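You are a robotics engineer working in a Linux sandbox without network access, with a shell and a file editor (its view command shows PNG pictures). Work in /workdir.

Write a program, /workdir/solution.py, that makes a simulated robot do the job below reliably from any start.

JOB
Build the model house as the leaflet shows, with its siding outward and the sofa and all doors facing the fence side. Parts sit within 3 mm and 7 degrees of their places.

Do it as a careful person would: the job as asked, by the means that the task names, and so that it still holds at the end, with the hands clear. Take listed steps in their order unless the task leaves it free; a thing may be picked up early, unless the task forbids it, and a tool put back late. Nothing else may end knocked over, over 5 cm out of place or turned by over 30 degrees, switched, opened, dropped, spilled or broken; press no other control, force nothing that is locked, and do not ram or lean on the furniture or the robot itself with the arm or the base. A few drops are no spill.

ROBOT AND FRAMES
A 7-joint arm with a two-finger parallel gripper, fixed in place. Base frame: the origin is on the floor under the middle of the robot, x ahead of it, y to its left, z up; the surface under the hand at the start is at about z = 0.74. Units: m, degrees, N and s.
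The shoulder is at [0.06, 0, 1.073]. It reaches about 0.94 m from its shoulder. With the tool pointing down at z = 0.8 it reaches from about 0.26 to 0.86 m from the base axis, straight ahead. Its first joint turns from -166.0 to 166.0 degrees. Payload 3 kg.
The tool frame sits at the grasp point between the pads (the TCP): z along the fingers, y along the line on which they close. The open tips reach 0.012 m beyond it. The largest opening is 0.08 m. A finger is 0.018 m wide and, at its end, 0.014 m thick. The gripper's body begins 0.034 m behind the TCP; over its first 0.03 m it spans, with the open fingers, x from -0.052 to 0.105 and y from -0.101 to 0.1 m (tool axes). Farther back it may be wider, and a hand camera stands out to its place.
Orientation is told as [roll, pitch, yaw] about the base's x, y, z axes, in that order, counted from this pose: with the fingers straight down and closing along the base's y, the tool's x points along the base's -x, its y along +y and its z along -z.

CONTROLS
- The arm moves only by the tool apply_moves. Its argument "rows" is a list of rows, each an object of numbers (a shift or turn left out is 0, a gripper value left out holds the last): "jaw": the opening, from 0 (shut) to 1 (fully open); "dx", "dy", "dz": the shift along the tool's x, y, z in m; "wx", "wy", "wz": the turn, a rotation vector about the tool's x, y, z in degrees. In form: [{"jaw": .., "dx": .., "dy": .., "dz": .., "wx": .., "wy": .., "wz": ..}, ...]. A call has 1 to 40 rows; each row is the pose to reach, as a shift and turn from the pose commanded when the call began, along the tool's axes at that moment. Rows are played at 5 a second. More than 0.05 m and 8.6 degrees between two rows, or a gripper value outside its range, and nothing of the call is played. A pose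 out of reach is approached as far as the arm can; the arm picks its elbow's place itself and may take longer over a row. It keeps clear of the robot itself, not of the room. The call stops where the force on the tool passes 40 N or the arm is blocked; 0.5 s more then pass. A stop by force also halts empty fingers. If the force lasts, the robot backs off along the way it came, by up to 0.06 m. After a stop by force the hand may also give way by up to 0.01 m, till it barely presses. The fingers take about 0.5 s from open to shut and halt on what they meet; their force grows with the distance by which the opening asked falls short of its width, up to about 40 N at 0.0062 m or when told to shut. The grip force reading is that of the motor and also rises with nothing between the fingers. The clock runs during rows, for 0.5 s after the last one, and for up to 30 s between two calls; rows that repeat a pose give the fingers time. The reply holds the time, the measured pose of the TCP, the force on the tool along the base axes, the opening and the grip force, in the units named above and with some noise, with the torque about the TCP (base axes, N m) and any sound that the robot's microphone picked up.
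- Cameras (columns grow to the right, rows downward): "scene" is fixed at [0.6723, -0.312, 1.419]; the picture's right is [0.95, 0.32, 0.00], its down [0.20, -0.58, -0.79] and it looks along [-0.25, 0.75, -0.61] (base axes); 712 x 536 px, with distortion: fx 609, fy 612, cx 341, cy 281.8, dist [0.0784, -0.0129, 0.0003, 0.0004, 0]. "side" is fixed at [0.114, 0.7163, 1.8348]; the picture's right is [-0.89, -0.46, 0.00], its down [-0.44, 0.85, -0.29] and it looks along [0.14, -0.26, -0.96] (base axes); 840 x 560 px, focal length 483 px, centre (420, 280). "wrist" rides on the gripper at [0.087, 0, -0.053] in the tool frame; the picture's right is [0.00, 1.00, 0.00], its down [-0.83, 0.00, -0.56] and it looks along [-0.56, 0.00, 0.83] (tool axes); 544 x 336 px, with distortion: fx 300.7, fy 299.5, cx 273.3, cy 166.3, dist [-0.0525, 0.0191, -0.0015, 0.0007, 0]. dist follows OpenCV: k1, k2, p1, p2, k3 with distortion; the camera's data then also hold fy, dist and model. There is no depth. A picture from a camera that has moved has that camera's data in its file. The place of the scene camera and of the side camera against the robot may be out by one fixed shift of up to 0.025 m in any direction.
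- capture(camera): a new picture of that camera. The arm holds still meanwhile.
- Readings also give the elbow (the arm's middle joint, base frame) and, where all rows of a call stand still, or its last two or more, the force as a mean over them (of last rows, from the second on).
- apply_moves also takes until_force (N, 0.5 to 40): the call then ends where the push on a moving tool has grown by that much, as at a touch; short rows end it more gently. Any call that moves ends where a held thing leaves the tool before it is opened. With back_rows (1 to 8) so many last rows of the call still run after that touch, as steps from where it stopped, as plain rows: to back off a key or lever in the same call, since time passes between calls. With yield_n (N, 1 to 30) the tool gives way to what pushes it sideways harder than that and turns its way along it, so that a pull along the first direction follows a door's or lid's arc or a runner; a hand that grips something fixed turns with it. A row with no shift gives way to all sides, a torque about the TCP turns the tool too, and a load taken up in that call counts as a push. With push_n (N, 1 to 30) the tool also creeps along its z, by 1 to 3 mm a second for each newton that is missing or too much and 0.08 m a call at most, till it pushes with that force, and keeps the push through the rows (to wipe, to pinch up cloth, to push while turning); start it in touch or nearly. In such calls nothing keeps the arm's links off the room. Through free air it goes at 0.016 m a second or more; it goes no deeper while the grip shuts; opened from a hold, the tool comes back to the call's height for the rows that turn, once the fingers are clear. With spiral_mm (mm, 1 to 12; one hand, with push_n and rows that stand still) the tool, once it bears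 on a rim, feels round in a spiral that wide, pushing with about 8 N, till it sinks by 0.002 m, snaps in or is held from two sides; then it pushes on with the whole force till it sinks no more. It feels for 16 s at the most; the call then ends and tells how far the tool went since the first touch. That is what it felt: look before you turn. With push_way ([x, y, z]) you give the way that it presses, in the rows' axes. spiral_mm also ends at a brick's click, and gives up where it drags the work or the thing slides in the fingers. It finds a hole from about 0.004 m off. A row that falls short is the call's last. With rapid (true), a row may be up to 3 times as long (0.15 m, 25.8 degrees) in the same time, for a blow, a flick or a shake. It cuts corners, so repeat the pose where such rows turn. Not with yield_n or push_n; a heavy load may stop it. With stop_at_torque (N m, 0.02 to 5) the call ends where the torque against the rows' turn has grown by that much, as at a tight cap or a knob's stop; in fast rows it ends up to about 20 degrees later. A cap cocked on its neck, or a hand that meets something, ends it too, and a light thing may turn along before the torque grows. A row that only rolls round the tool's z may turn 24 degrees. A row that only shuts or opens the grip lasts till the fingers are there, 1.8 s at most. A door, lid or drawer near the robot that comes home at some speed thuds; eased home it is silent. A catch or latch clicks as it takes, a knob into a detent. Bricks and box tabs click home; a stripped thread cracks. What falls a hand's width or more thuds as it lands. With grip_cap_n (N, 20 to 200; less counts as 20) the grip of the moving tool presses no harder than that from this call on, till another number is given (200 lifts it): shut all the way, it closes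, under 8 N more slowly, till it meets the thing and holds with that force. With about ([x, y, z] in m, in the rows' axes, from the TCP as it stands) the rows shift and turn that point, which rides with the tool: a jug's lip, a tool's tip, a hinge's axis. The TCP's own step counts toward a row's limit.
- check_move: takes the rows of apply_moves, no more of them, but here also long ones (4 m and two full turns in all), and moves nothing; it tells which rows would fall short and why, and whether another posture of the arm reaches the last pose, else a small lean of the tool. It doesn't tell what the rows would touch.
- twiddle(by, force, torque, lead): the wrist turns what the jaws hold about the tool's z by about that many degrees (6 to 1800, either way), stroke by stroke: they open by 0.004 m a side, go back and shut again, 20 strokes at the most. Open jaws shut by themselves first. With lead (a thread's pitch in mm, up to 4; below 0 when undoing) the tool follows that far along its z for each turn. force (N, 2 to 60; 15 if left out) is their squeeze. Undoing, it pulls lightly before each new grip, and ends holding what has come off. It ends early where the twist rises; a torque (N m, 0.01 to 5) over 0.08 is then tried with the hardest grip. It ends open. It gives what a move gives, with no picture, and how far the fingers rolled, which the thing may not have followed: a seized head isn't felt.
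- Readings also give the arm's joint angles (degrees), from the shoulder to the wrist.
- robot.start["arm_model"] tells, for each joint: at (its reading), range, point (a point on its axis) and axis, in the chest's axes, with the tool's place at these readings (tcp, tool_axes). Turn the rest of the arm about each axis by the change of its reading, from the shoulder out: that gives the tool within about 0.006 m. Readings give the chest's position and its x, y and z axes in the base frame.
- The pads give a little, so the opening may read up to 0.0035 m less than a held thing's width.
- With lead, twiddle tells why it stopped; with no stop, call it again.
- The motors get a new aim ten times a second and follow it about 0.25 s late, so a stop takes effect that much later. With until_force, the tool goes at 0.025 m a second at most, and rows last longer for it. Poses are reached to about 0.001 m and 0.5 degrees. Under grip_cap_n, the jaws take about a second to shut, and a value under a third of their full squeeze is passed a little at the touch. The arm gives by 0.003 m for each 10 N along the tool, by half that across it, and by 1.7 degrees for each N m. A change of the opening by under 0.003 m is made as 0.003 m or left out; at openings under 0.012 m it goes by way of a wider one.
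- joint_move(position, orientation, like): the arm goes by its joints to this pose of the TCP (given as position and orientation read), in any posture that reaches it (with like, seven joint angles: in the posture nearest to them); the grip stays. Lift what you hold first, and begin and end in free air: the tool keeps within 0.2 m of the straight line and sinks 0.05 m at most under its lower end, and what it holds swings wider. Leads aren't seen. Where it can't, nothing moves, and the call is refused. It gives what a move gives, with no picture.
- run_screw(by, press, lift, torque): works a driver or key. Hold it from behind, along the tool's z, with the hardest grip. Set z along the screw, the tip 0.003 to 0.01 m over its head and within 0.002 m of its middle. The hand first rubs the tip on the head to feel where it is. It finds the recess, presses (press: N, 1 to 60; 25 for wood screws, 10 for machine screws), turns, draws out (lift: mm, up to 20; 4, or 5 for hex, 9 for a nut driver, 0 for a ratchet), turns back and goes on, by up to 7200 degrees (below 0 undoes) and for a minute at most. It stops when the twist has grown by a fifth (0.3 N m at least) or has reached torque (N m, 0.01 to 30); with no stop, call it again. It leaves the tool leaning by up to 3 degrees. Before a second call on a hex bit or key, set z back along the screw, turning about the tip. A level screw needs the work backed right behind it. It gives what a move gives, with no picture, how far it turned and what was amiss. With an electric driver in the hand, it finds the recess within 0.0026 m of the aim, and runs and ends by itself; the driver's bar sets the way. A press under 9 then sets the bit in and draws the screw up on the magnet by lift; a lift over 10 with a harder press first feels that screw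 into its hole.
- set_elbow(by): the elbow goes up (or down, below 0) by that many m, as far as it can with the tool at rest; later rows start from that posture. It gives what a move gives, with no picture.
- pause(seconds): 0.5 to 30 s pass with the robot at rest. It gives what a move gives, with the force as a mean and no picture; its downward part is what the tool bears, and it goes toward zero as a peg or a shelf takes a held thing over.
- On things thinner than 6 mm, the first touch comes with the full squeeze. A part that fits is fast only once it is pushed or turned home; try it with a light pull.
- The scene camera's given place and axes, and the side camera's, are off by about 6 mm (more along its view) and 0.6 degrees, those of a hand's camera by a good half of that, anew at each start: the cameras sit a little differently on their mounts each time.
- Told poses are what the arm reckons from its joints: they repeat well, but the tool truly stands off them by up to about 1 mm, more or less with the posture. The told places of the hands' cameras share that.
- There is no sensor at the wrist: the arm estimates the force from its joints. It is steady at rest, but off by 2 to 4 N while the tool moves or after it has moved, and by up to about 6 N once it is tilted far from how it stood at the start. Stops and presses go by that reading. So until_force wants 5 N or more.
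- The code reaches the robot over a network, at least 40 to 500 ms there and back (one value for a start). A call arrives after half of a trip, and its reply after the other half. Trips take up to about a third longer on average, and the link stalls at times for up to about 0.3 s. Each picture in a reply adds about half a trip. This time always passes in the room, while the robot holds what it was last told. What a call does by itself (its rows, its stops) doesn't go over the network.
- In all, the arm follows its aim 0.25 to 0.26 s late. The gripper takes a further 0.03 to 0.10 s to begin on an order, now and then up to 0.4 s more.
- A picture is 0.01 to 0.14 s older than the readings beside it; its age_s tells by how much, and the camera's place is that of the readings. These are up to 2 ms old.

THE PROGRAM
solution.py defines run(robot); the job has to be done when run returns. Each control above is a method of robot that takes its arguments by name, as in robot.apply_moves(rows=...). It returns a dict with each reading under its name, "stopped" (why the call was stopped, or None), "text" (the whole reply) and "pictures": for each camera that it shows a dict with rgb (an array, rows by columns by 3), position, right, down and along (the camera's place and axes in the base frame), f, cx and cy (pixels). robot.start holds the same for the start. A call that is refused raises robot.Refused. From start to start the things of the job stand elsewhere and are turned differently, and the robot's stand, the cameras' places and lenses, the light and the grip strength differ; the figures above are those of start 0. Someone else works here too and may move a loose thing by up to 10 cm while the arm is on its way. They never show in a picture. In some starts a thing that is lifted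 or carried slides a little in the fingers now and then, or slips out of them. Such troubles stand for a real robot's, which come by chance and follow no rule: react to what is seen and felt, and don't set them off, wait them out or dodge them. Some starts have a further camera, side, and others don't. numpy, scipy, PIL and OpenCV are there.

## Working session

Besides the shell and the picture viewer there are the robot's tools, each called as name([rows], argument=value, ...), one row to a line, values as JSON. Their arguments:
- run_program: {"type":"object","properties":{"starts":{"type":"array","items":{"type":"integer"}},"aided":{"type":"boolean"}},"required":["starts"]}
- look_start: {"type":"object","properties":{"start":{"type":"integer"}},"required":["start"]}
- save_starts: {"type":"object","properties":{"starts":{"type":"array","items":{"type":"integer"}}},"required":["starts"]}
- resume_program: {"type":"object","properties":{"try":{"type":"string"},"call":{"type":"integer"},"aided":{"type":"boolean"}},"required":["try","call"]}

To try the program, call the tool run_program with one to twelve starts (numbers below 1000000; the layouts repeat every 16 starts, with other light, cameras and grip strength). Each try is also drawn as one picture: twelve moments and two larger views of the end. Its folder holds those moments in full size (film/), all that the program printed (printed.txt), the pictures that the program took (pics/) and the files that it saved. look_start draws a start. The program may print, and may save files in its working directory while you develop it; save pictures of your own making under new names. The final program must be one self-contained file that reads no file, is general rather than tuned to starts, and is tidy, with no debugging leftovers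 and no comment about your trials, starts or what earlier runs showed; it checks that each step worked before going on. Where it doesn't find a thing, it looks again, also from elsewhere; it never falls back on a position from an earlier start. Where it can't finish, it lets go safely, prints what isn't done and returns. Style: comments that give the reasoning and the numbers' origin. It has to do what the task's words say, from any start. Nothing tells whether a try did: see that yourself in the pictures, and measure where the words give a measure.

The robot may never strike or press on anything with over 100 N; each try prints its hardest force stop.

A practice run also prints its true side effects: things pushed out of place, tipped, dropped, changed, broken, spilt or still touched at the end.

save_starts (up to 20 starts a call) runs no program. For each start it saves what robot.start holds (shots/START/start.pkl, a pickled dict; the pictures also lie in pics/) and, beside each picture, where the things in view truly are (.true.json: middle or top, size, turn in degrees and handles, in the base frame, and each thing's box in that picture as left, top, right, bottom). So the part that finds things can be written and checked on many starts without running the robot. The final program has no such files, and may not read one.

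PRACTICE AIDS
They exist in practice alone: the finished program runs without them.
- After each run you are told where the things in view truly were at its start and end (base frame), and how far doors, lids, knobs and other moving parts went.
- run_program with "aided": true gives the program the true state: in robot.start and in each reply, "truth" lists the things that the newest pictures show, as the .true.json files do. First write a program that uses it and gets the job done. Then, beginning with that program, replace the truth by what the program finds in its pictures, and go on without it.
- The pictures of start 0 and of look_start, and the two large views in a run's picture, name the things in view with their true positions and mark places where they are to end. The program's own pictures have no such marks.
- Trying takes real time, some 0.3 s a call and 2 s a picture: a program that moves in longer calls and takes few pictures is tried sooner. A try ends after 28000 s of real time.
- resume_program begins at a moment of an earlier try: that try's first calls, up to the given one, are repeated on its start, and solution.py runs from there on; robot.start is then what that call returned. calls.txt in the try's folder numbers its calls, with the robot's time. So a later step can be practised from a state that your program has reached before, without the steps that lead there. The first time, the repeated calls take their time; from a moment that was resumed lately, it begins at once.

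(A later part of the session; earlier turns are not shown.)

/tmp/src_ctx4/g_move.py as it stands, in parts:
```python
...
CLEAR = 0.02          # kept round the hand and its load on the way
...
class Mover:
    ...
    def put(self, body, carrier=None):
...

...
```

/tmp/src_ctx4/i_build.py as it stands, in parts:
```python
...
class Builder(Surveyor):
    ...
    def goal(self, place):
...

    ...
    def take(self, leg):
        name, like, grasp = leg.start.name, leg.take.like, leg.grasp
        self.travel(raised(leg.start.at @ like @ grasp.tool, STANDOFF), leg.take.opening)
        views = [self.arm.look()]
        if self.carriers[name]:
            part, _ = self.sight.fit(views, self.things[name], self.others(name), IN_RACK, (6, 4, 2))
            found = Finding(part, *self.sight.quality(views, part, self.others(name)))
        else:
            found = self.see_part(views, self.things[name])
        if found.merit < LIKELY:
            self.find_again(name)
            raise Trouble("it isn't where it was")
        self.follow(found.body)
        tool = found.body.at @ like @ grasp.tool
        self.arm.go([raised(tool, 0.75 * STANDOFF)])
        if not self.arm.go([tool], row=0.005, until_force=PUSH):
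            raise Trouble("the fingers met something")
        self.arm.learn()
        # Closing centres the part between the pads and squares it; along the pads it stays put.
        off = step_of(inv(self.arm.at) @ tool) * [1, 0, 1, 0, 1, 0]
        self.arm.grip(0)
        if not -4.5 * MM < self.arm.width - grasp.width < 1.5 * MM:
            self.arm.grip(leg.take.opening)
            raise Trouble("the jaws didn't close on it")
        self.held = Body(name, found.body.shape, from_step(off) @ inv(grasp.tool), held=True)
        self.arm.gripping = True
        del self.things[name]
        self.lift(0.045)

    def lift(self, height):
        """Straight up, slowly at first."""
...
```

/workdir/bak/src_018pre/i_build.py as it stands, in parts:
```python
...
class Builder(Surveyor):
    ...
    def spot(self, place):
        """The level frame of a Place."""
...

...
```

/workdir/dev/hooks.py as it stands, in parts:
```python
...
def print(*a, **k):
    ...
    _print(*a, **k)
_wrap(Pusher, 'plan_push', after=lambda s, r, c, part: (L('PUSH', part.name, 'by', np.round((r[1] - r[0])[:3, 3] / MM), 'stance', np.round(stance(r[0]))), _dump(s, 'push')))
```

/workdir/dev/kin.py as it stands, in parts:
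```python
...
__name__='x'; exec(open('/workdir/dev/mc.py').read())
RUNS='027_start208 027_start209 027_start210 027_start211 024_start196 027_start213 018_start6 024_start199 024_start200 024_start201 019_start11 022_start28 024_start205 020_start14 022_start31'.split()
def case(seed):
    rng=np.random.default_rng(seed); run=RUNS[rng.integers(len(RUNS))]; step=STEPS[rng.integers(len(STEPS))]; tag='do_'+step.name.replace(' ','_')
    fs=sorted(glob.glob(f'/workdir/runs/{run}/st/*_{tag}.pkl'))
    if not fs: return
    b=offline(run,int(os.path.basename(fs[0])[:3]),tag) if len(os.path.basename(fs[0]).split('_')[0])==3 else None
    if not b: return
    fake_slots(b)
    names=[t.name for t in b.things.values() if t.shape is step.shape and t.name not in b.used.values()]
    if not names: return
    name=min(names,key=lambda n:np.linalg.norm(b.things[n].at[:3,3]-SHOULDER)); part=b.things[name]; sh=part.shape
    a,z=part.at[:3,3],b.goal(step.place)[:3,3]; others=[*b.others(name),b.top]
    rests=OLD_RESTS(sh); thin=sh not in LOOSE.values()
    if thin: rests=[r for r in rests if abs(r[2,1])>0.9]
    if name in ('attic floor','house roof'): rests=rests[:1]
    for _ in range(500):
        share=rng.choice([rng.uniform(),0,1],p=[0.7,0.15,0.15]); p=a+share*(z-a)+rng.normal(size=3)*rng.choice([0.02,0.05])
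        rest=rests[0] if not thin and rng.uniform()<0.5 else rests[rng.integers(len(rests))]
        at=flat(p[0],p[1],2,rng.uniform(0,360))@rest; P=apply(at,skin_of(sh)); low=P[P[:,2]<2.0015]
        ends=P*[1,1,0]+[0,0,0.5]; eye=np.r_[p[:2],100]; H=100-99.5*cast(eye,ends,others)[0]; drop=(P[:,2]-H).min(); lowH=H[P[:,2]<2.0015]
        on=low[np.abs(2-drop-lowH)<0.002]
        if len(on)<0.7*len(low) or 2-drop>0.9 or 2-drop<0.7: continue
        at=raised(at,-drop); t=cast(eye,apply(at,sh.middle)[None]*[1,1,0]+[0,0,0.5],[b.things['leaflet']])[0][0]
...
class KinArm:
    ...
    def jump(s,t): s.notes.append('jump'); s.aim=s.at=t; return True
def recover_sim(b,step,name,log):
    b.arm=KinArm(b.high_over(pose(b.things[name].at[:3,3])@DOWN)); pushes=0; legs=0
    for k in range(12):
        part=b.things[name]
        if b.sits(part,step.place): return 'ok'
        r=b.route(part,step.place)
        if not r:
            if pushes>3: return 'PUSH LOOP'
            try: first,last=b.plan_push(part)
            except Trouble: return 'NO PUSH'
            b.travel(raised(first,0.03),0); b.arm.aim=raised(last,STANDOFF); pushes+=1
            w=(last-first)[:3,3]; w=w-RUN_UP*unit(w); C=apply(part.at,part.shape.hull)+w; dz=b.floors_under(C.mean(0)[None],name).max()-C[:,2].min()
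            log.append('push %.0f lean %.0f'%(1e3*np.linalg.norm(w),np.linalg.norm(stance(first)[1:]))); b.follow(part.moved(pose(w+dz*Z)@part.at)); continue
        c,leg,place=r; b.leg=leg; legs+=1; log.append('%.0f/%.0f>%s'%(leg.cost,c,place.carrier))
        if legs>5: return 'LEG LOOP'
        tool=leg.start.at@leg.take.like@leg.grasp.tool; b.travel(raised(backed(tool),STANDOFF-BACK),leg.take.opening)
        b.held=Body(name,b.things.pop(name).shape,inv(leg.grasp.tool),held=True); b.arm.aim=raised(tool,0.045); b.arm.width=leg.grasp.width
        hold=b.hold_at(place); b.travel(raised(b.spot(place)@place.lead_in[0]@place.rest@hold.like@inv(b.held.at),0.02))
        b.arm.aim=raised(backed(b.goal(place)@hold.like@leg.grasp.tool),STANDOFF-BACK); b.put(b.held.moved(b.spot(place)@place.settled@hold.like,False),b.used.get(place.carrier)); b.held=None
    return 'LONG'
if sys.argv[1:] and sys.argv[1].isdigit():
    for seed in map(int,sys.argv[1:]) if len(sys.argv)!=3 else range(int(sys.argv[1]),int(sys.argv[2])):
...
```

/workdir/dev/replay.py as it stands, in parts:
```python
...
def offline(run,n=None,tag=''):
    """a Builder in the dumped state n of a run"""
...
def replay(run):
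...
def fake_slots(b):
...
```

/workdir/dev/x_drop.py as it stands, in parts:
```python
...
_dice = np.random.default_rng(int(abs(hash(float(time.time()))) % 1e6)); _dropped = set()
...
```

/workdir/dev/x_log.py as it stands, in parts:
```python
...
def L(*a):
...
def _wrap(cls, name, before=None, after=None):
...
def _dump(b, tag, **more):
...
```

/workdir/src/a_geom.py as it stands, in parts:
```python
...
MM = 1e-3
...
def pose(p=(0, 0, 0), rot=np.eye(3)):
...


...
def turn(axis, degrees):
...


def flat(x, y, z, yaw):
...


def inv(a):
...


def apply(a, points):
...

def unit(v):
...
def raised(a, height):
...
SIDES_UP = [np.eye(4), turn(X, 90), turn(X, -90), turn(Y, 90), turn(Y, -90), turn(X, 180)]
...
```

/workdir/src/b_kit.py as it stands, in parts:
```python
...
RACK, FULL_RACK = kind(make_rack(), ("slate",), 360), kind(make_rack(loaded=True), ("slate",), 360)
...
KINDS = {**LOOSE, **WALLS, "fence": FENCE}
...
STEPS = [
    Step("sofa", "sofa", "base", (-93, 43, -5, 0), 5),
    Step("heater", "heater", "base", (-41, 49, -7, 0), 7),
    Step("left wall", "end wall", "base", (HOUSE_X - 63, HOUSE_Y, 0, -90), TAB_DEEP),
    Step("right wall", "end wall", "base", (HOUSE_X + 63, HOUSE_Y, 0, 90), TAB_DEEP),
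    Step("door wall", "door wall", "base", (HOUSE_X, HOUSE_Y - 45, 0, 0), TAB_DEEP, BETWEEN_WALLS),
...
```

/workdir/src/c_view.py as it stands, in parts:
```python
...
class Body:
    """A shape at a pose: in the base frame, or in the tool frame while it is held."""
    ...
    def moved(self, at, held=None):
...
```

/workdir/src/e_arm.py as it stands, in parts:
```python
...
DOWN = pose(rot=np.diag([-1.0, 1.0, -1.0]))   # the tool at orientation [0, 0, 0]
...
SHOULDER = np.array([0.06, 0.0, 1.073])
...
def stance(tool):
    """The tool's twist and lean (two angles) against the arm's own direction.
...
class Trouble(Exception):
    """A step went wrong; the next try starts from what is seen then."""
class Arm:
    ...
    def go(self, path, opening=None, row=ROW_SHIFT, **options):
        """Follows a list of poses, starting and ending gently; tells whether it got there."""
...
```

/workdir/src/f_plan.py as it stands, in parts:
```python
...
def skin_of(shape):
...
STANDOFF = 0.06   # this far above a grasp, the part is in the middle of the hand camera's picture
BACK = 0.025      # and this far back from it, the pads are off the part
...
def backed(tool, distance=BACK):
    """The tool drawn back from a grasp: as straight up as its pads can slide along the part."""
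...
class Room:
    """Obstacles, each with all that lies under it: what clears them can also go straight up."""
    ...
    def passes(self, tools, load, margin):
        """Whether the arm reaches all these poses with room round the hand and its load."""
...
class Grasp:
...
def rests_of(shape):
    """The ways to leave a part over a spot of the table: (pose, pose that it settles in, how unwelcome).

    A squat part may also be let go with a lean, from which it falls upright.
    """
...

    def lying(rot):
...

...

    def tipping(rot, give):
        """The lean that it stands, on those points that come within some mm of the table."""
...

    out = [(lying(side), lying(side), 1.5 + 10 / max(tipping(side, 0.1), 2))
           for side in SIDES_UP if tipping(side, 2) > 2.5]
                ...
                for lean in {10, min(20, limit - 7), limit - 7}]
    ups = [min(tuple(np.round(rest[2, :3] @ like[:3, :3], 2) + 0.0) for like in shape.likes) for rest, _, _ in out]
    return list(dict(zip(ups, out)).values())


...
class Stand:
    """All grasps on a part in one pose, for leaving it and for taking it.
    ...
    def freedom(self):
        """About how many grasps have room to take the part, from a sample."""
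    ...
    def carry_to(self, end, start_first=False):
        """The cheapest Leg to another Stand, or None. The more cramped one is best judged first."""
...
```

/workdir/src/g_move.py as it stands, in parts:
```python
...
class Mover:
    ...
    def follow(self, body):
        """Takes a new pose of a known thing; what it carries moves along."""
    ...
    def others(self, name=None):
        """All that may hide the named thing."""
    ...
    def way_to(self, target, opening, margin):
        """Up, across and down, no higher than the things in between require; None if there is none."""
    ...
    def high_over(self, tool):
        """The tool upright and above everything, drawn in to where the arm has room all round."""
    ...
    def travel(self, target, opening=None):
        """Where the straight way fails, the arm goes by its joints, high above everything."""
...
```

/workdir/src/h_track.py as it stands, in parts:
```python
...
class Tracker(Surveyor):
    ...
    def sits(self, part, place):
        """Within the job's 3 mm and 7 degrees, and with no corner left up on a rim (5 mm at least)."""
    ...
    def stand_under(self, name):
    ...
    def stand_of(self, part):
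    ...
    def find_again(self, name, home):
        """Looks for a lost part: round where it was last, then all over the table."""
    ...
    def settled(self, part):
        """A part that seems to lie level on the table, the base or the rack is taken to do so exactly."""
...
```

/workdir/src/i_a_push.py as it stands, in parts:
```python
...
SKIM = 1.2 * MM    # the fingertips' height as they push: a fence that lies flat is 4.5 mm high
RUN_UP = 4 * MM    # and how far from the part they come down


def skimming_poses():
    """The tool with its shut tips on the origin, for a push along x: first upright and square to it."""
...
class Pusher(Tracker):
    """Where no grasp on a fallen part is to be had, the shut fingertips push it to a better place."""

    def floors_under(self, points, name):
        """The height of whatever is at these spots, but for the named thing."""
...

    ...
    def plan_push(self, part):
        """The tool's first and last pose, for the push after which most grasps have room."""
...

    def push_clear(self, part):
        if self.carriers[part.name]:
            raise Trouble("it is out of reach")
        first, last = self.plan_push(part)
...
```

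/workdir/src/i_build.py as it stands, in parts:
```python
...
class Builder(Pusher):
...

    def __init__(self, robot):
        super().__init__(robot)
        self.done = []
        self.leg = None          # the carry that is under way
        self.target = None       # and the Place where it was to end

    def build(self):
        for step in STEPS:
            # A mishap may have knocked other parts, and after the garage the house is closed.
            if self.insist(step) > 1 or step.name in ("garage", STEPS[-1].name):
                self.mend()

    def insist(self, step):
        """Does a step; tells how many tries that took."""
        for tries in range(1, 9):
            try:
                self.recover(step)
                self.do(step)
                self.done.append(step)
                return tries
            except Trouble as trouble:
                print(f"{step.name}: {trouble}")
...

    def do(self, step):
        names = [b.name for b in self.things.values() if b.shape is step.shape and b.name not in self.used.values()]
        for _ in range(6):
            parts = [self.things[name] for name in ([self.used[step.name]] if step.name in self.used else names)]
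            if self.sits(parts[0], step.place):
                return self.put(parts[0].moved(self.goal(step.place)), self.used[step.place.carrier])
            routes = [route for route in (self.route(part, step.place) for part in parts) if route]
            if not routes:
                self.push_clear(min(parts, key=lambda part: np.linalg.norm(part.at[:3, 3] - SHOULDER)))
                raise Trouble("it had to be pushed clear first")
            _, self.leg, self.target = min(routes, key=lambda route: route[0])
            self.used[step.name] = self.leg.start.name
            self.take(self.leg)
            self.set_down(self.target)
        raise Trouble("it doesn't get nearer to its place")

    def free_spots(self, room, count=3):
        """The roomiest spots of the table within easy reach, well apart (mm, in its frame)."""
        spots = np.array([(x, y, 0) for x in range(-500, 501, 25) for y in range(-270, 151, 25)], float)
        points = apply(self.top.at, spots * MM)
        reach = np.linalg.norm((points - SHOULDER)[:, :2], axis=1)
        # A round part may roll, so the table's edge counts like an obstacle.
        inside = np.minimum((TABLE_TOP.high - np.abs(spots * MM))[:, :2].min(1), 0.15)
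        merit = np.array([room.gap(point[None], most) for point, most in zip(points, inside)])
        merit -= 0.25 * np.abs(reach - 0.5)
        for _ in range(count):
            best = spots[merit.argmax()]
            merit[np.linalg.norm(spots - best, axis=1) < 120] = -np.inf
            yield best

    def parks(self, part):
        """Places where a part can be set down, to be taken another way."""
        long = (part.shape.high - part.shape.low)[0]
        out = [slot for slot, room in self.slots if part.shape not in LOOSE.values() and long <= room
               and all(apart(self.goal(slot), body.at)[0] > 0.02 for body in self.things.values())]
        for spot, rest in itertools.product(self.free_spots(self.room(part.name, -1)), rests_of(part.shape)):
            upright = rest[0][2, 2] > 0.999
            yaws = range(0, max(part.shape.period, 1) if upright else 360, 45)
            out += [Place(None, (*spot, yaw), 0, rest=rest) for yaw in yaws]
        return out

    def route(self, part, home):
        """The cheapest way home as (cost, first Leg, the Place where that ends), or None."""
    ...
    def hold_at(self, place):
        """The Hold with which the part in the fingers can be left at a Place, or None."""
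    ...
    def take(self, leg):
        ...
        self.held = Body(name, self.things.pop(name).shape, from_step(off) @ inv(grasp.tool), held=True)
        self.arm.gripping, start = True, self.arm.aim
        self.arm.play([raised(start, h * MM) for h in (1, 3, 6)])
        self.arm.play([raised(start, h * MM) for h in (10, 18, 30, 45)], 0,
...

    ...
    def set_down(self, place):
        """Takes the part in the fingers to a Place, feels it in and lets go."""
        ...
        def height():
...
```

View /tmp/a.png

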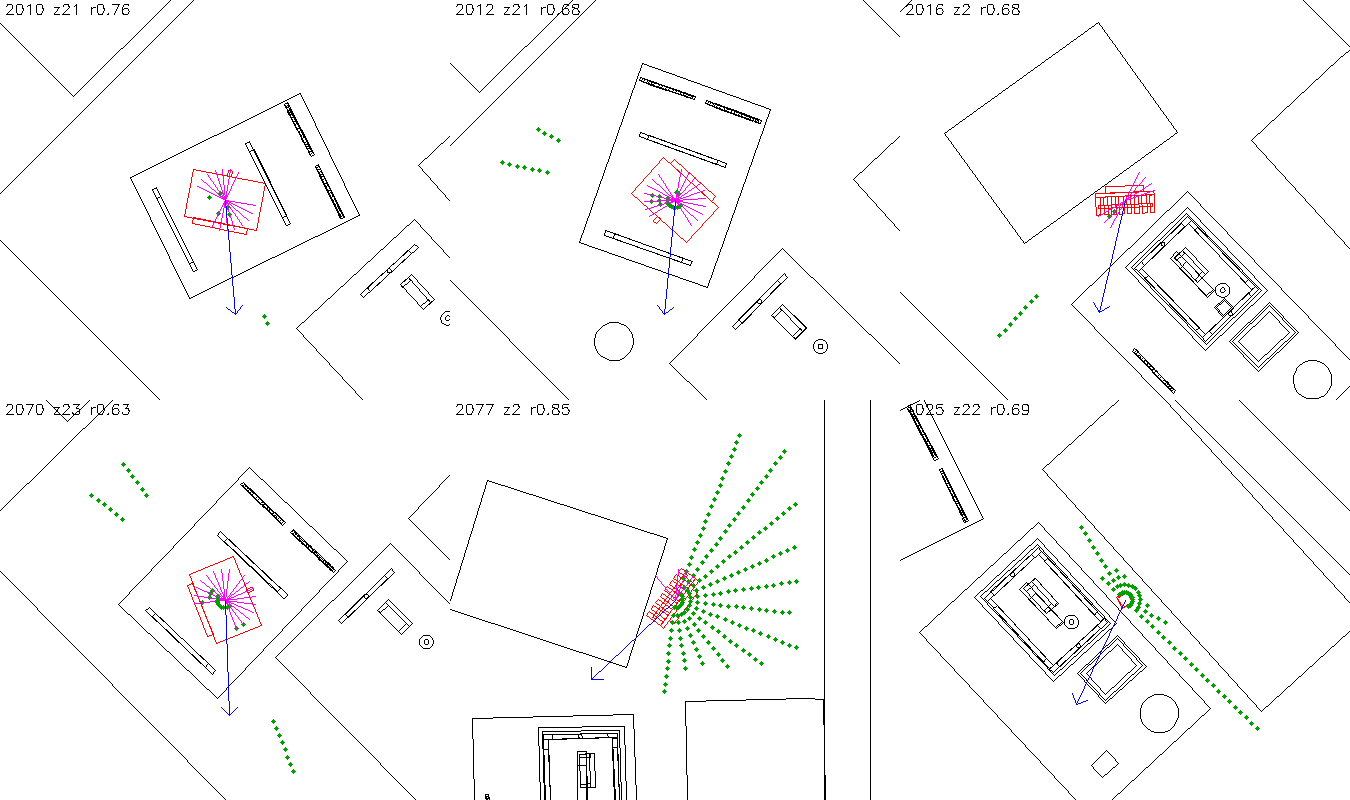

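```bash
cd /workdir && cat > /tmp/e1.py <<'E'
from dev.ed import *
f='src/f_plan.py'
cut(f,'    out = [(lying(side), lying(side), 1.5','    ups = [min(','''    sides = [side for side in SIDES_UP if tipping(side, 2) > 2.5]
    out = [(lying(side), lying(side), 1.5 + 10 / max(tipping(side, 0.1), 2)) for side in sides]
    for side, axis in itertools.product([side for side in sides if tipping(side, 0.1) > 15], (X, -X, Y, -Y)):
        # It falls back as long as leaning it further would still raise its centre of weight.
        limit = next(a for a in range(180) if height(turn(axis, a + 1) @ side) < height(turn(axis, a) @ side))
        # Leans serve on the way up: from a side to upright, and from upside down to a side.
        leans = {10, 20, limit} if side[2, 2] > 0.5 else {30} if (turn(axis, 90) @ side)[2, 2] < -0.5 else ()
        out += [(lying(turn(axis, lean) @ side), lying(side), 1.5 + 10 / (limit - lean) + lean / 10)
                for lean in {min(lean, limit - 7) for lean in leans}]
''')
sub(f,"A squat part may also be let go with a lean, from which it falls upright.","Over a broad side it may also be let go with a lean, and fall the rest of the way.")
f='src/i_build.py'
cut(f,'    def do(self, step):','    def free_spots(','''    def do(self, step):
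        names = [b.name for b in self.things.values() if b.shape is step.shape and b.name not in self.used.values()]
        for _ in range(9):
            parts = [self.things[name] for name in ([self.used[step.name]] if step.name in self.used else names)]
            if self.sits(parts[0], step.place):
                return self.put(parts[0].moved(self.goal(step.place)), self.used[step.place.carrier])
            routes = [route for route in (self.route(part, step.place) for part in parts) if route]
            if routes:
                _, leg, place = min(routes, key=lambda route: route[0])
                self.used[step.name] = leg.start.name
                self.carry(leg, place)
            else:
                self.make_room(min(parts, key=lambda part: np.linalg.norm(part.at[:3, 3] - SHOULDER)), step.place)
        raise Trouble("it doesn't get nearer to its place")

    def carry(self, leg, place):
        self.leg, self.target = leg, place
        self.take(leg)
        self.set_down(place)

    def make_room(self, part, home):
        """For a part that the hand can't get at: sets a neighbour aside if that will help, or else pushes it."""
        def distance(body):
            return np.linalg.norm(apply(body.at, body.shape.middle) - apply(part.at, part.shape.middle))

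        def freedom_without(bodies):
            return Stand(part, Room([b for b in self.others(part.name) if b not in bodies], self.table)).freedom()

        loose = [b for b in self.others(part.name) if b.shape in KINDS.values() and b.name not in self.used.values()]
        near = sorted([b for b in loose if distance(b) < 0.2], key=distance)
        if freedom_without(near) > freedom_without([]):
            for other in sorted(near, key=lambda body: -freedom_without([body])):
                start, room = self.stand_of(other), self.room(other.name)
                legs = [(start.carry_to(Stand(other.moved(self.goal(place)), room), start_first=True), place)
                        for place in self.parks(other) if not place.carrier and place.rest[2, 2] > 0.999]
                if any(leg for leg, _ in legs):
                    return self.carry(*min([pair for pair in legs if pair[0]], key=lambda pair: pair[0].cost))
        self.push_clear(part)
        return self.find_again(part.name, home)

''')
f='dev/kin.py'
cut(f,'def recover_sim','if sys.argv[1:] and','''def recover_sim(b,step,name,log):
    b.arm=KinArm(b.high_over(pose(b.things[name].at[:3,3])@DOWN)); n=[0]
    def push_clear(part):
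        n[0]+=1
        if n[0]>3: raise Trouble('PUSH LOOP')
        first,last=b.plan_push(part)
        b.travel(raised(first,0.03),0); b.arm.aim=raised(last,STANDOFF)
        w=(last-first)[:3,3]; w=w-RUN_UP*unit(w); C=apply(part.at,part.shape.hull)+w; dz=b.floors_under(C.mean(0)[None],name).max()-C[:,2].min()
        log.append('push %.0f lean %.0f'%(1e3*np.linalg.norm(w),np.linalg.norm(stance(first)[1:]))); b.follow(part.moved(pose(w+dz*Z)@part.at))
    def carry(leg,place):
        nm=leg.start.name; b.leg=leg; log.append('%s%.0f>%s'%(nm+':' if nm!=name else '',leg.cost,place.carrier or np.round(place.rest[2,2],1)))
        tool=leg.start.at@leg.take.like@leg.grasp.tool; b.travel(raised(backed(tool),STANDOFF-BACK),leg.take.opening)
        b.held=Body(nm,b.things.pop(nm).shape,inv(leg.grasp.tool),held=True); b.arm.aim=raised(tool,0.045); b.arm.width=leg.grasp.width
        hold=b.hold_at(place); b.travel(raised(b.spot(place)@place.lead_in[0]@place.rest@hold.like@inv(b.held.at),0.02))
        b.arm.aim=raised(backed(b.goal(place)@hold.like@leg.grasp.tool),STANDOFF-BACK); b.put(b.held.moved(b.spot(place)@place.settled@hold.like,False),b.used.get(place.carrier)); b.held=None
    b.push_clear,b.carry,b.find_again=push_clear,carry,lambda *a:None
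    b.do(step); return 'ok'
''')
E
PYTHONPATH=. python /tmp/e1.py; export OMP_NUM_THREADS=1 OPENBLAS_NUM_THREADS=1; (timeout 570 python dev/kin.py 1053 1070 2010 2012 > /tmp/kin/a.txt 2>&1 &) ; timeout 570 python dev/kin.py 2050 2070 2067 > /tmp/kin/b.txt 2>&1; sleep 45; cat /tmp/kin/[ab].txt; cat > /tmp/t7.py <<'E'
exec(open('/workdir/dev/replay.py').read())
for n,s in KINDS.items(): print(n,[(tuple(np.round(r[0][2,:3],1).tolist()),round(r[2],1)) for r in rests_of(s) if r[0][2,2]<-0.05 and r[0][2,2]>-0.99],len(rests_of(s)))
E
python /tmp/t7.py
```

```text
1053 start196 chimney base [ 195 -163    1] up [ 0  0 -1] | TROUBLE PUSH LOOP | push 10 lean 0 push 20 lean 0 push 20 lean 0 64s
1070 start209 right wall base [-319  -82    1] up [ 0 -1  0] | ok | wall 1:0>1.0 wall 4:0>1.0 14>0.0 6>base 15s
2010 start28 right wall base [-351  -59    2] up [ 0 -1  0] | ok | wall 4:0>1.0 14>0.0 6>base 7s
2012 start205 right wall base [-309   52    1] up [0 1 0] | ok | wall 4:0>1.0 wall 1:0>1.0 14>0.0 6>base 10s
2050 start213 chimney base [ 204 -196    1] up [ 0  0 -1] | TROUBLE PUSH LOOP | push 80 lean 24 push 20 lean 0 push 10 lean 24 92s
2070 start200 right wall base [-264  -99    3] up [ 0 -1  0] | ok | wall 4:0>1.0 15>0.0 6>base 11s
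2067 start200 chimney base [ 250 -235    1] up [ 0  0 -1] | TROUBLE PUSH LOOP | push 60 lean 12 push 20 lean 0 push 10 lean 0 61s
house roof [((-1.0, 0.0, -0.2), 3.8), ((1.0, 0.0, -0.2), 3.8)] 18
attic floor [] 9
garage [((0.0, 0.9, -0.5), 5.6), ((0.0, -0.9, -0.5), 5.6), ((-0.9, 0.0, -0.5), 5.3), ((0.9, 0.0, -0.5), 5.3)] 22
garage roof [] 10
pool [] 6
sofa [((0.0, 0.9, -0.5), 5.3), ((0.0, -0.9, -0.5), 4.8)] 19
doghouse [((0.0, 0.9, -0.5), 5.1), ((0.0, -0.9, -0.5), 5.1), ((-1.0, 0.0, -0.3), 4.6), ((1.0, 0.0, -0.3), 4.6)] 21
chimney [] 4
heater [] 5
end wall [((0.0, 0.9, -0.5), 4.7), ((0.0, -0.9, -0.5), 4.7)] 8
door wall [((0.0, 0.9, -0.5), 4.7), ((0.0, -0.9, -0.5), 4.7)] 8
window wall [((0.0, 0.9, -0.5), 4.7), ((0.0, -0.9, -0.5), 4.7)] 8
fence [((0.0, -0.9, -0.5), 4.7)] 5
```

```bash
cd /workdir && cat > /tmp/e1.py <<'E'
from dev.ed import *
f='src/f_plan.py'
cut(f,'    for side, axis in itertools.product([side','    ups = [min(','''    for side, axis in itertools.product(sides, (X, -X, Y, -Y)):
        # It falls back as long as leaning it further would still raise its centre of weight.
        limit = next(a for a in range(5, 180) if height(turn(axis, a + 1) @ side) < height(turn(axis, a) @ side))
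        # Leans serve on the way up: from upside down to a side, and from there to upright, if it is squat.
        if side[2, 2] > 0.5:
            leans = (10, 20, limit) if tipping(side, 0.1) > 15 else ()
        else:
            leans = (30,) if (turn(axis, 90) @ side)[2, 2] < -0.5 and limit > 15 else ()
        out += [(lying(turn(axis, lean) @ side), lying(side), 1.5 + 10 / (limit - lean) + lean / 10)
                for lean in {min(lean, limit - 7) for lean in leans}]
''')
E
PYTHONPATH=. python /tmp/e1.py; python /tmp/t7.py;  export OMP_NUM_THREADS=1 OPENBLAS_NUM_THREADS=1; cat > /tmp/t8.py <<'E'
__import__('sys').argv=['x']; exec(open('/workdir/dev/kin.py').read())
for nm in ('pool','chimney','heater','sofa','doghouse','garage','garage roof'):
  for run in ('027_start208','024_start201'):
    step=[s for s in STEPS if s.name==nm][0]; tag='do_'+nm.replace(' ','_')+'.pkl'; f=sorted(glob.glob(f'/workdir/runs/{run}/st/*_{tag}'))[0]
    b=offline(run,int(os.path.basename(f)[:3]),tag[:-4]); fake_slots(b); p=b.things[nm]
    at=p.at@turn(X,180); at=raised(at,b.table-apply(at,p.shape.hull)[:,2].min()); b.put(p.moved(at)); b.used[nm]=nm; log=[]; t=time.time()
    try: res=recover_sim(b,step,nm,log)
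    except Trouble as e: res='TROUBLE '+str(e)
    print(nm,run,res,log,'%.0fs'%(time.time()-t),flush=True)
E
timeout 550 python /tmp/t8.py
```

```text
house roof [((-1.0, 0.0, -0.2), 3.8), ((1.0, 0.0, -0.2), 3.8)] 18
attic floor [] 9
garage [((0.0, 0.9, -0.5), 5.6), ((0.0, -0.9, -0.5), 5.6), ((-0.9, 0.0, -0.5), 5.3), ((0.9, 0.0, -0.5), 5.3)] 22
garage roof [] 10
pool [((1.0, 0.0, -0.3), 4.4)] 7
sofa [((0.0, 0.9, -0.5), 5.3), ((0.0, -0.9, -0.5), 4.8), ((-0.9, 0.0, -0.5), 5.8), ((0.9, 0.0, -0.5), 5.8)] 21
doghouse [((0.0, 0.9, -0.5), 5.1), ((0.0, -0.9, -0.5), 5.1), ((-1.0, 0.0, -0.3), 4.6), ((1.0, 0.0, -0.3), 4.6)] 21
chimney [((0.9, 0.0, -0.5), 4.8)] 5
heater [((0.9, 0.0, -0.5), 4.7)] 6
end wall [((0.0, 0.9, -0.5), 4.7), ((0.0, -0.9, -0.5), 4.7), ((-0.9, 0.0, -0.5), 5.7), ((0.9, 0.0, -0.5), 5.7)] 10
door wall [((0.0, 0.9, -0.5), 4.7), ((0.0, -0.9, -0.5), 4.7), ((-0.9, 0.0, -0.4), 5.2), ((0.9, 0.0, -0.4), 5.2)] 10
window wall [((0.0, 0.9, -0.5), 4.7), ((0.0, -0.9, -0.5), 4.7), ((-0.9, 0.0, -0.4), 5.2), ((0.9, 0.0, -0.4), 5.2)] 10
fence [((0.0, -0.9, -0.5), 4.7), ((1.0, 0.0, -0.3), 4.7)] 6
pool 027_start208 ok ['6>-0.3', '10>base'] 28s
pool 024_start201 ok ['7>-0.3', '10>base'] 18s
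chimney 027_start208 ok ['4>-0.5', '8>house roof'] 4s
chimney 024_start201 ok ['4>-0.5', '8>house roof'] 4s
heater 027_start208 ok ['4>-0.5', '5>1.0', '0>base'] 46s
heater 024_start201 ok ['4>-0.5', '5>1.0', '0>base'] 46s
sofa 027_start208 ok ['4>-0.5', '4>0.8', '2>base'] 10s
sofa 024_start201 ok ['4>-0.5', '5>0.9', '2>base'] 11s
doghouse 027_start208 ok ['4>-0.5', '5>0.9', '1>base'] 10s
doghouse 024_start201 ok ['4>-0.5', '5>0.9', '1>base'] 7s
garage 027_start208 ok ['4>-0.5', '8>base'] 10s
garage 024_start201 ok ['4>-0.5', '8>base'] 8s
garage roof 027_start208 ok ['11>0.0', '5>0.9', '1>garage'] 7s
garage roof 024_start201 ok ['12>0.0', '5>0.9', '2>garage'] 7s
```

```bash
cd /workdir && export OMP_NUM_THREADS=1 OPENBLAS_NUM_THREADS=1; cat > /tmp/t8.py <<'E'
A=__import__('sys').argv[1:]; __import__('sys').argv=['x']; exec(open('/workdir/dev/kin.py').read())
rng=np.random.default_rng(1); run='024_start196'
for nm in A:
  out=[]
  for xy in ((500,100),(480,150),(300,150)):
   for k in range(2):
    step=[s for s in STEPS if s.name==nm][0]; tag='do_'+nm.replace(' ','_')+'.pkl'; f=sorted(glob.glob(f'/workdir/runs/{run}/st/*_{tag}'))[0]
    b=offline(run,int(os.path.basename(f)[:3]),tag[:-4]); fake_slots(b); p=b.things[nm]
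    at=b.top.at@flat(xy[0]*MM,xy[1]*MM,-p.shape.low[2],rng.uniform(0,360)); b.put(p.moved(at)); b.used[nm]=nm; log=[]; t=time.time()
    r=b.route(b.things[nm],step.place)
    out.append('r%.2f:%s'%(np.linalg.norm((at[:3,3]-SHOULDER)[:2]),'%.0f'%r[0] if r else 'NO'))
  print(nm,*out,flush=True)
E
sed -i 's/for xy in ((500,100),(480,150),(300,150))/for xy in ((450,80),(480,110),(340,150))/' /tmp/t8.py
(timeout 550 python /tmp/t8.py sofa heater garage "attic floor" > /tmp/kin/a.txt &) ; timeout 550 python /tmp/t8.py "garage roof" "house roof" pool doghouse chimney; sleep 30; cat /tmp/kin/a.txt
```

```text
garage roof r0.80:2 r0.80:4 r0.84:3 r0.84:5 r0.82:3 r0.82:6
house roof r0.80:2 r0.80:5 r0.84:4 r0.84:5 r0.82:2 r0.82:NO
pool r0.80:3 r0.80:3 r0.84:4 r0.84:4 r0.82:4 r0.82:4
doghouse r0.80:2 r0.80:3 r0.84:4 r0.84:8 r0.82:4 r0.82:4
chimney r0.80:1 r0.80:1 r0.84:4 r0.84:3 r0.82:3 r0.82:2
sofa r0.80:3 r0.80:3 r0.84:7 r0.84:5 r0.82:7 r0.82:5
heater r0.80:1 r0.80:1 r0.84:2 r0.84:2 r0.82:2 r0.82:2
garage r0.80:2 r0.80:2 r0.84:6 r0.84:5 r0.82:5 r0.82:6
attic floor r0.80:2 r0.80:2 r0.84:4 r0.84:5 r0.82:4 r0.82:4
```

```bash
cd /workdir && cat dev/x_drop.py dev/build.py dev/x_log.py dev/x_resume.py
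```

```text
# dev experiment: lets each part go once, somewhere on its carry, to exercise the recovery
_dice = np.random.default_rng(int(abs(hash(float(time.time()))) % 1e6)); _dropped = set()
_travel = Mover.travel
def _dropping_travel(s, target, opening=None):
    if not s.held or s.held.name in _dropped or not _DROP(s.held.name): return _travel(s, target, opening)
    _dropped.add(s.held.name); path = s.way_to(target)
    if not path: return _travel(s, target, opening)
    play = s.arm.play; share = _dice.uniform(0, 1.1)
    def cut(poses, opening=None, **o):
        k = min(int(share * len(poses)), len(poses) - 1); start = s.arm.aim; poses = poses[:k + 2]
        rows = [dict(zip(("dx", "dy", "dz", "wx", "wy", "wz"), map(float, np.r_[q[:3], np.degrees(q[3:])]))) for q in (step_of(inv(start) @ p) for p in poses)]
        for r in rows[k:]: r['jaw'] = min(1.0, (s.arm.width + 0.012) / 0.08)
        s.arm.note(s.arm.robot.apply_moves(rows=rows)); s.arm.aim = poses[-1] if not s.arm.stopped else s.arm.at; s.arm.gripping = False
        L('TEST DROP', s.held.name, 'share %.2f' % share, np.round(apply(s.arm.at @ s.held.at, s.held.shape.middle), 3)); s.arm.play = play
        raise Trouble('it slipped out of the fingers')
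    s.arm.play = cut; s.arm.go(path)
Mover.travel = _dropping_travel
_DROP = lambda name: True
_insist0 = Builder.insist
def _go_on(s, step):
    try: return _insist0(s, step)
    except (Trouble, KeyError) as t:
        L('GAVE UP', step.name, t); _dump(s, 'gaveup')
        if s.held: s.finish(); s.held = None
        s.lost.clear(); return 1
Builder.insist = _go_on
"""build.py [final] [state=RUN:N] [extra dev modules]: concatenates src modules (+ logging unless final) into solution.py"""
import sys,os,glob,base64
parts=[open(f).read().strip('\n') for f in sorted(glob.glob('/workdir/src/*.py'))]
args=sys.argv[1:]
if 'final' not in args:
    parts.append(open('/workdir/dev/x_log.py').read().replace('#HOOKS',open('/workdir/dev/hooks.py').read()))
    for m in args:
        if m.startswith('state='):
            r,n=m[6:].split(':'); f=sorted(glob.glob(f'/workdir/runs/{r}*/st/{int(n):03d}_*.pkl'))[0]; print(f)
            parts.append('import base64\n_STATE=pickle.loads(base64.b64decode(%r))\n'%base64.b64encode(open(f,'rb').read())+open('/workdir/dev/x_resume.py').read())
        else: parts.append(open(f'/workdir/dev/{m}.py').read())
open('/workdir/solution.py','w').write('\n\n\n'.join(parts)+'\n')
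compile(open('/workdir/solution.py').read(),'solution.py','exec')
# ---- development logging
import pickle, time, traceback, os
_LOG = []
_S = {'n': 0, 't': 0, 'truth': None}
def L(*a):
    with open('log.txt', 'a') as f: print('[%d %.0fs cpu%.0f]' % (_S['n'], _S['t'], time.process_time()), *a, file=f)
def fmt(a):
    s = step_of(a); return ' '.join('%.1f' % v for v in np.r_[s[:3] * 1000, np.degrees(s[3:])])
class _R:
    def __init__(s, r): s.r = r; s.start = r.start; s.Refused = r.Refused
    def __getattr__(s, k):
        f = getattr(s.r, k)
        def g(**kw):
            _S['n'] += 1
            try: rep = f(**kw)
            except s.r.Refused as e: L('REFUSED', k, e); raise
            if rep.get('t'): _S['t'] = rep['t']
            if k == 'capture':
                _S['truth'] = rep.get('truth'); _S['pic'] = _S['n']
            else:
                extra = {a: b for a, b in kw.items() if a != 'rows'}
                txt = rep['text']; snd = [l for l in txt.split('\n') if 'sound' in l.lower() or 'heard' in l.lower()]
                if k != 'apply_moves' or (rep['stopped'] and 'as much as was asked' not in rep['stopped']) or snd or 'short' in txt:
                    L('  call', k, extra if k != 'joint_move' else '', 'stopped:', rep['stopped'], snd, 'F', rep.get('ft_force'), 'w', rep.get('grip_width'), 'j', rep.get('joint angles'), txt[:200] if 'short' in txt else '')
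                with open('calls.log', 'a') as fh: print(_S['n'], k, extra, len(kw.get('rows', [])), rep['position'], rep['orientation'], rep['ft_force'], rep['grip_width'], rep['gripper_force'], rep['joint angles'], rep['stopped'], file=fh)
            return rep
        return g
def _wrap(cls, name, before=None, after=None):
    f = getattr(cls, name)
    def g(self, *a, **k):
        c = before(self, *a, **k) if before else None
        r = f(self, *a, **k)
        if after: after(self, r, c, *a, **k)
        return r
    setattr(cls, name, g)
def _F(f): return 'e%.2f p%.2f' % (f.edges, f.paint)
_SHAPES = {**KINDS, 'base': BASE, 'rack': RACK, 'full rack': FULL_RACK, 'leaflet': LEAFLET, 'surroundings': SURROUNDINGS}
def _sn(sh): return [k for k, v in _SHAPES.items() if v is sh][0]
def _dump(b, tag, **more):
    enc = lambda x: x and (x.name, _sn(x.shape), x.at, x.held)
    os.makedirs('st', exist_ok=True)
    pickle.dump(dict(things=[enc(x) for x in b.things.values()], carriers=dict(b.carriers), held=enc(b.held), mount=b.sight.mount, white=b.sight.table_tint,
        table=b.table, built=dict(b.used), done=[x.name for x in b.done], lost=[enc(x) for x in b.lost.values()], slots=[l for _, l in getattr(b, 'slots', [])], **more, width=b.arm.width, skew=b.arm.skew, aim=b.arm.aim, at=b.arm.at, truth=_S['truth'], pic=_S.get('pic'),
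        top=b.top.at if b.top else None, ahead=b.arm.told_ahead), open('st/%03d_%s.pkl' % (_S['n'], tag), 'wb'))
def _vs_truth(body, b):
    body = body.moved(inv(b.arm.skew) @ body.at)
    best = None
    for t in _S['truth'] or []:
        if not isinstance(t, dict) or 'centre' not in t: continue
        c = apply(body.at, body.shape.hull); c = (c.min(0) + c.max(0)) / 2 if 0 else apply(body.at, body.shape.middle); d = c - t['centre']
        if _sn(body.shape).split()[-1] in t['name'] and (best is None or np.linalg.norm(d) < np.linalg.norm(best[0])): best = d, wrap(yaw_of(body.at) - t['yaw'], min(body.shape.period, 180) or 1e-9), t.get('tilt')
    return 'vs truth %s yaw %.1f tilt %s' % (np.round(best[0] * 1000, 1), best[1], best[2]) if best else ''
#HOOKS
_run = run
def run(robot):
    try: _run(_R(robot))
    except Exception: L(traceback.format_exc()); print(traceback.format_exc()[-600:])
    L('END')
def _restore(b):
    d = _STATE; dec = lambda x: x and Body(x[0], _SHAPES[x[1]], x[2], x[3])
    b.things = {x[0]: dec(x) for x in d['things']}; b.carriers = d['carriers']; b.held = dec(d['held']); b.sight.mount = d['mount']; b.sight.table_tint = d['white']
    b.table = d['table']; b.used = dict(d['built']); b.arm.gripping = bool(b.held); b.arm.aim = d['aim']; b.arm.skew = d['skew']; b.arm.at = d['skew'] @ b.arm.at; b.unknown = TALLEST['loose part']; b.views = []
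    b.top = Body('table', TABLE_TOP, d['top']); b.lost = {x[0]: dec(x) for x in d['lost']}; b.done = [s for s in STEPS if s.name in d['done']]
    b.slots = [(Place('rack', (*s, 0, y), 8), l) for (s, y), l in zip(itertools.product(RACK_FENCE_SLOTS + RACK_WALL_SLOTS, (0, 180)), d['slots'])]
    if 'old' in d: b.lost[d['old'][0]] = Body(d['old'][0], _SHAPES[d['old'][1]], d['result'])
    return b
Surveyor.survey = _restore
_init = Arm.__init__
def _arm_init(s, robot):
    robot.start = {**robot.start, 'pictures': {'wrist': dict(rgb=np.zeros((8, 8, 3)), f=1, cx=0, cy=0, right=Y, down=X, along=-Z, position=Z)}} if 'position' in robot.start else robot.start
    _init(s, robot); s.told_ahead = _STATE.get('ahead', 0)
Arm.__init__ = _arm_init
_insist = Builder.insist
Builder.insist = lambda s, step: 1 if step in s.done else _insist(s, step)
```

```bash
cd /workdir && cat > /tmp/e1.py <<'E'
from dev.ed import *
f='src/i_build.py'
sub(f,'''        self.arm.gripping, start = True, self.arm.aim
''','''        self.arm.gripping = True
        if self.carriers[name] == "rack":
            self.pull_rack()
        start = self.arm.aim
''')
f='src/i_a_push.py'
sub(f,'''    def floors_under(''','''    def __init__(self, robot):
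        super().__init__(robot)
        self.pulled = False

    def pull_rack(self):
        """By the part that stands in it, draws the rack nearer, once, if its fences are at the end of the reach."""
        rack, start = self.things["rack"], self.arm.aim
        ways = [(SHOULDER - b.at[:3, 3]) * [1, 1, 0] for b in self.things.values() if self.carriers[b.name] == "rack"]
        way = max(ways, key=np.linalg.norm, default=0 * X)
        if self.pulled or np.linalg.norm(way) < FARTHEST:
            return
        room = Room([b for b in self.things.values() if self.stand_under(b.name) != "rack"], self.table - 1)
        for aside in (0, 20, -20, 40, -40):
            move = pose(PULL * apply(turn(Z, aside), unit(way)))
            if room.passes([move @ start], apply(inv(start) @ rack.at, skin_of(RACK)), 5 * MM):
                self.arm.go([move @ start], row=4.5 * MM, until_force=BUMP)
                self.follow(rack.moved(pose((self.arm.aim - start)[:3, 3]) @ rack.at))
                self.pulled = True
                return

    def floors_under(''')
sub(f,'''RUN_UP = 4 * MM    # and how far from the part they come down
''','''RUN_UP = 4 * MM    # and how far from the part they come down
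FARTHEST = 0.86    # beyond this, the hand has to lean so far for a fence that it may meet the house
PULL = 0.035       # the job lets other things end up to 5 cm out of place
''')
sub(f,'''    """Where no grasp on a fallen part is to be had, the shut fingertips push it to a better place."""''','''    """Slides things to a better place where no grasp is to be had."""''')
sub(f,'''    def push_clear(self, part):
''','''    def push_clear(self, part):
        """The shut fingertips feel for the floor behind a fallen part, and skim along it."""
''')
sub('dev/hooks.py',"_wrap(Pusher, 'plan_push'","""_wrap(Pusher, 'pull_rack', before=lambda s: s.things['rack'].at, after=lambda s, r, c: np.abs(c - s.things['rack'].at).max() > 0 and L('PULLED', np.round((s.things['rack'].at - c)[:3, 3] / MM)))
_wrap(Builder, 'make_room', before=lambda s, part, home: (L('MAKE ROOM', part.name), _dump(s, 'room')))
_wrap(Pusher, 'plan_push'""")
f='dev/x_drop.py'
sub(f,"path = s.way_to(target)","path = s.way_to(target, None, CLEAR)")
sub(f,"_DROP = lambda name: True","_DROP = lambda name, memo={}: memo.setdefault(name, _dice.uniform() < 0.55)\nFARTHEST = 0.795")
sub(f,"hash(float(time.time()))","hash(float(time.time())) + os.getpid()")
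E
PYTHONPATH=. python /tmp/e1.py; python dev/build.py x_drop; cp -r src bak/src_028
```

```text
(no output)
```

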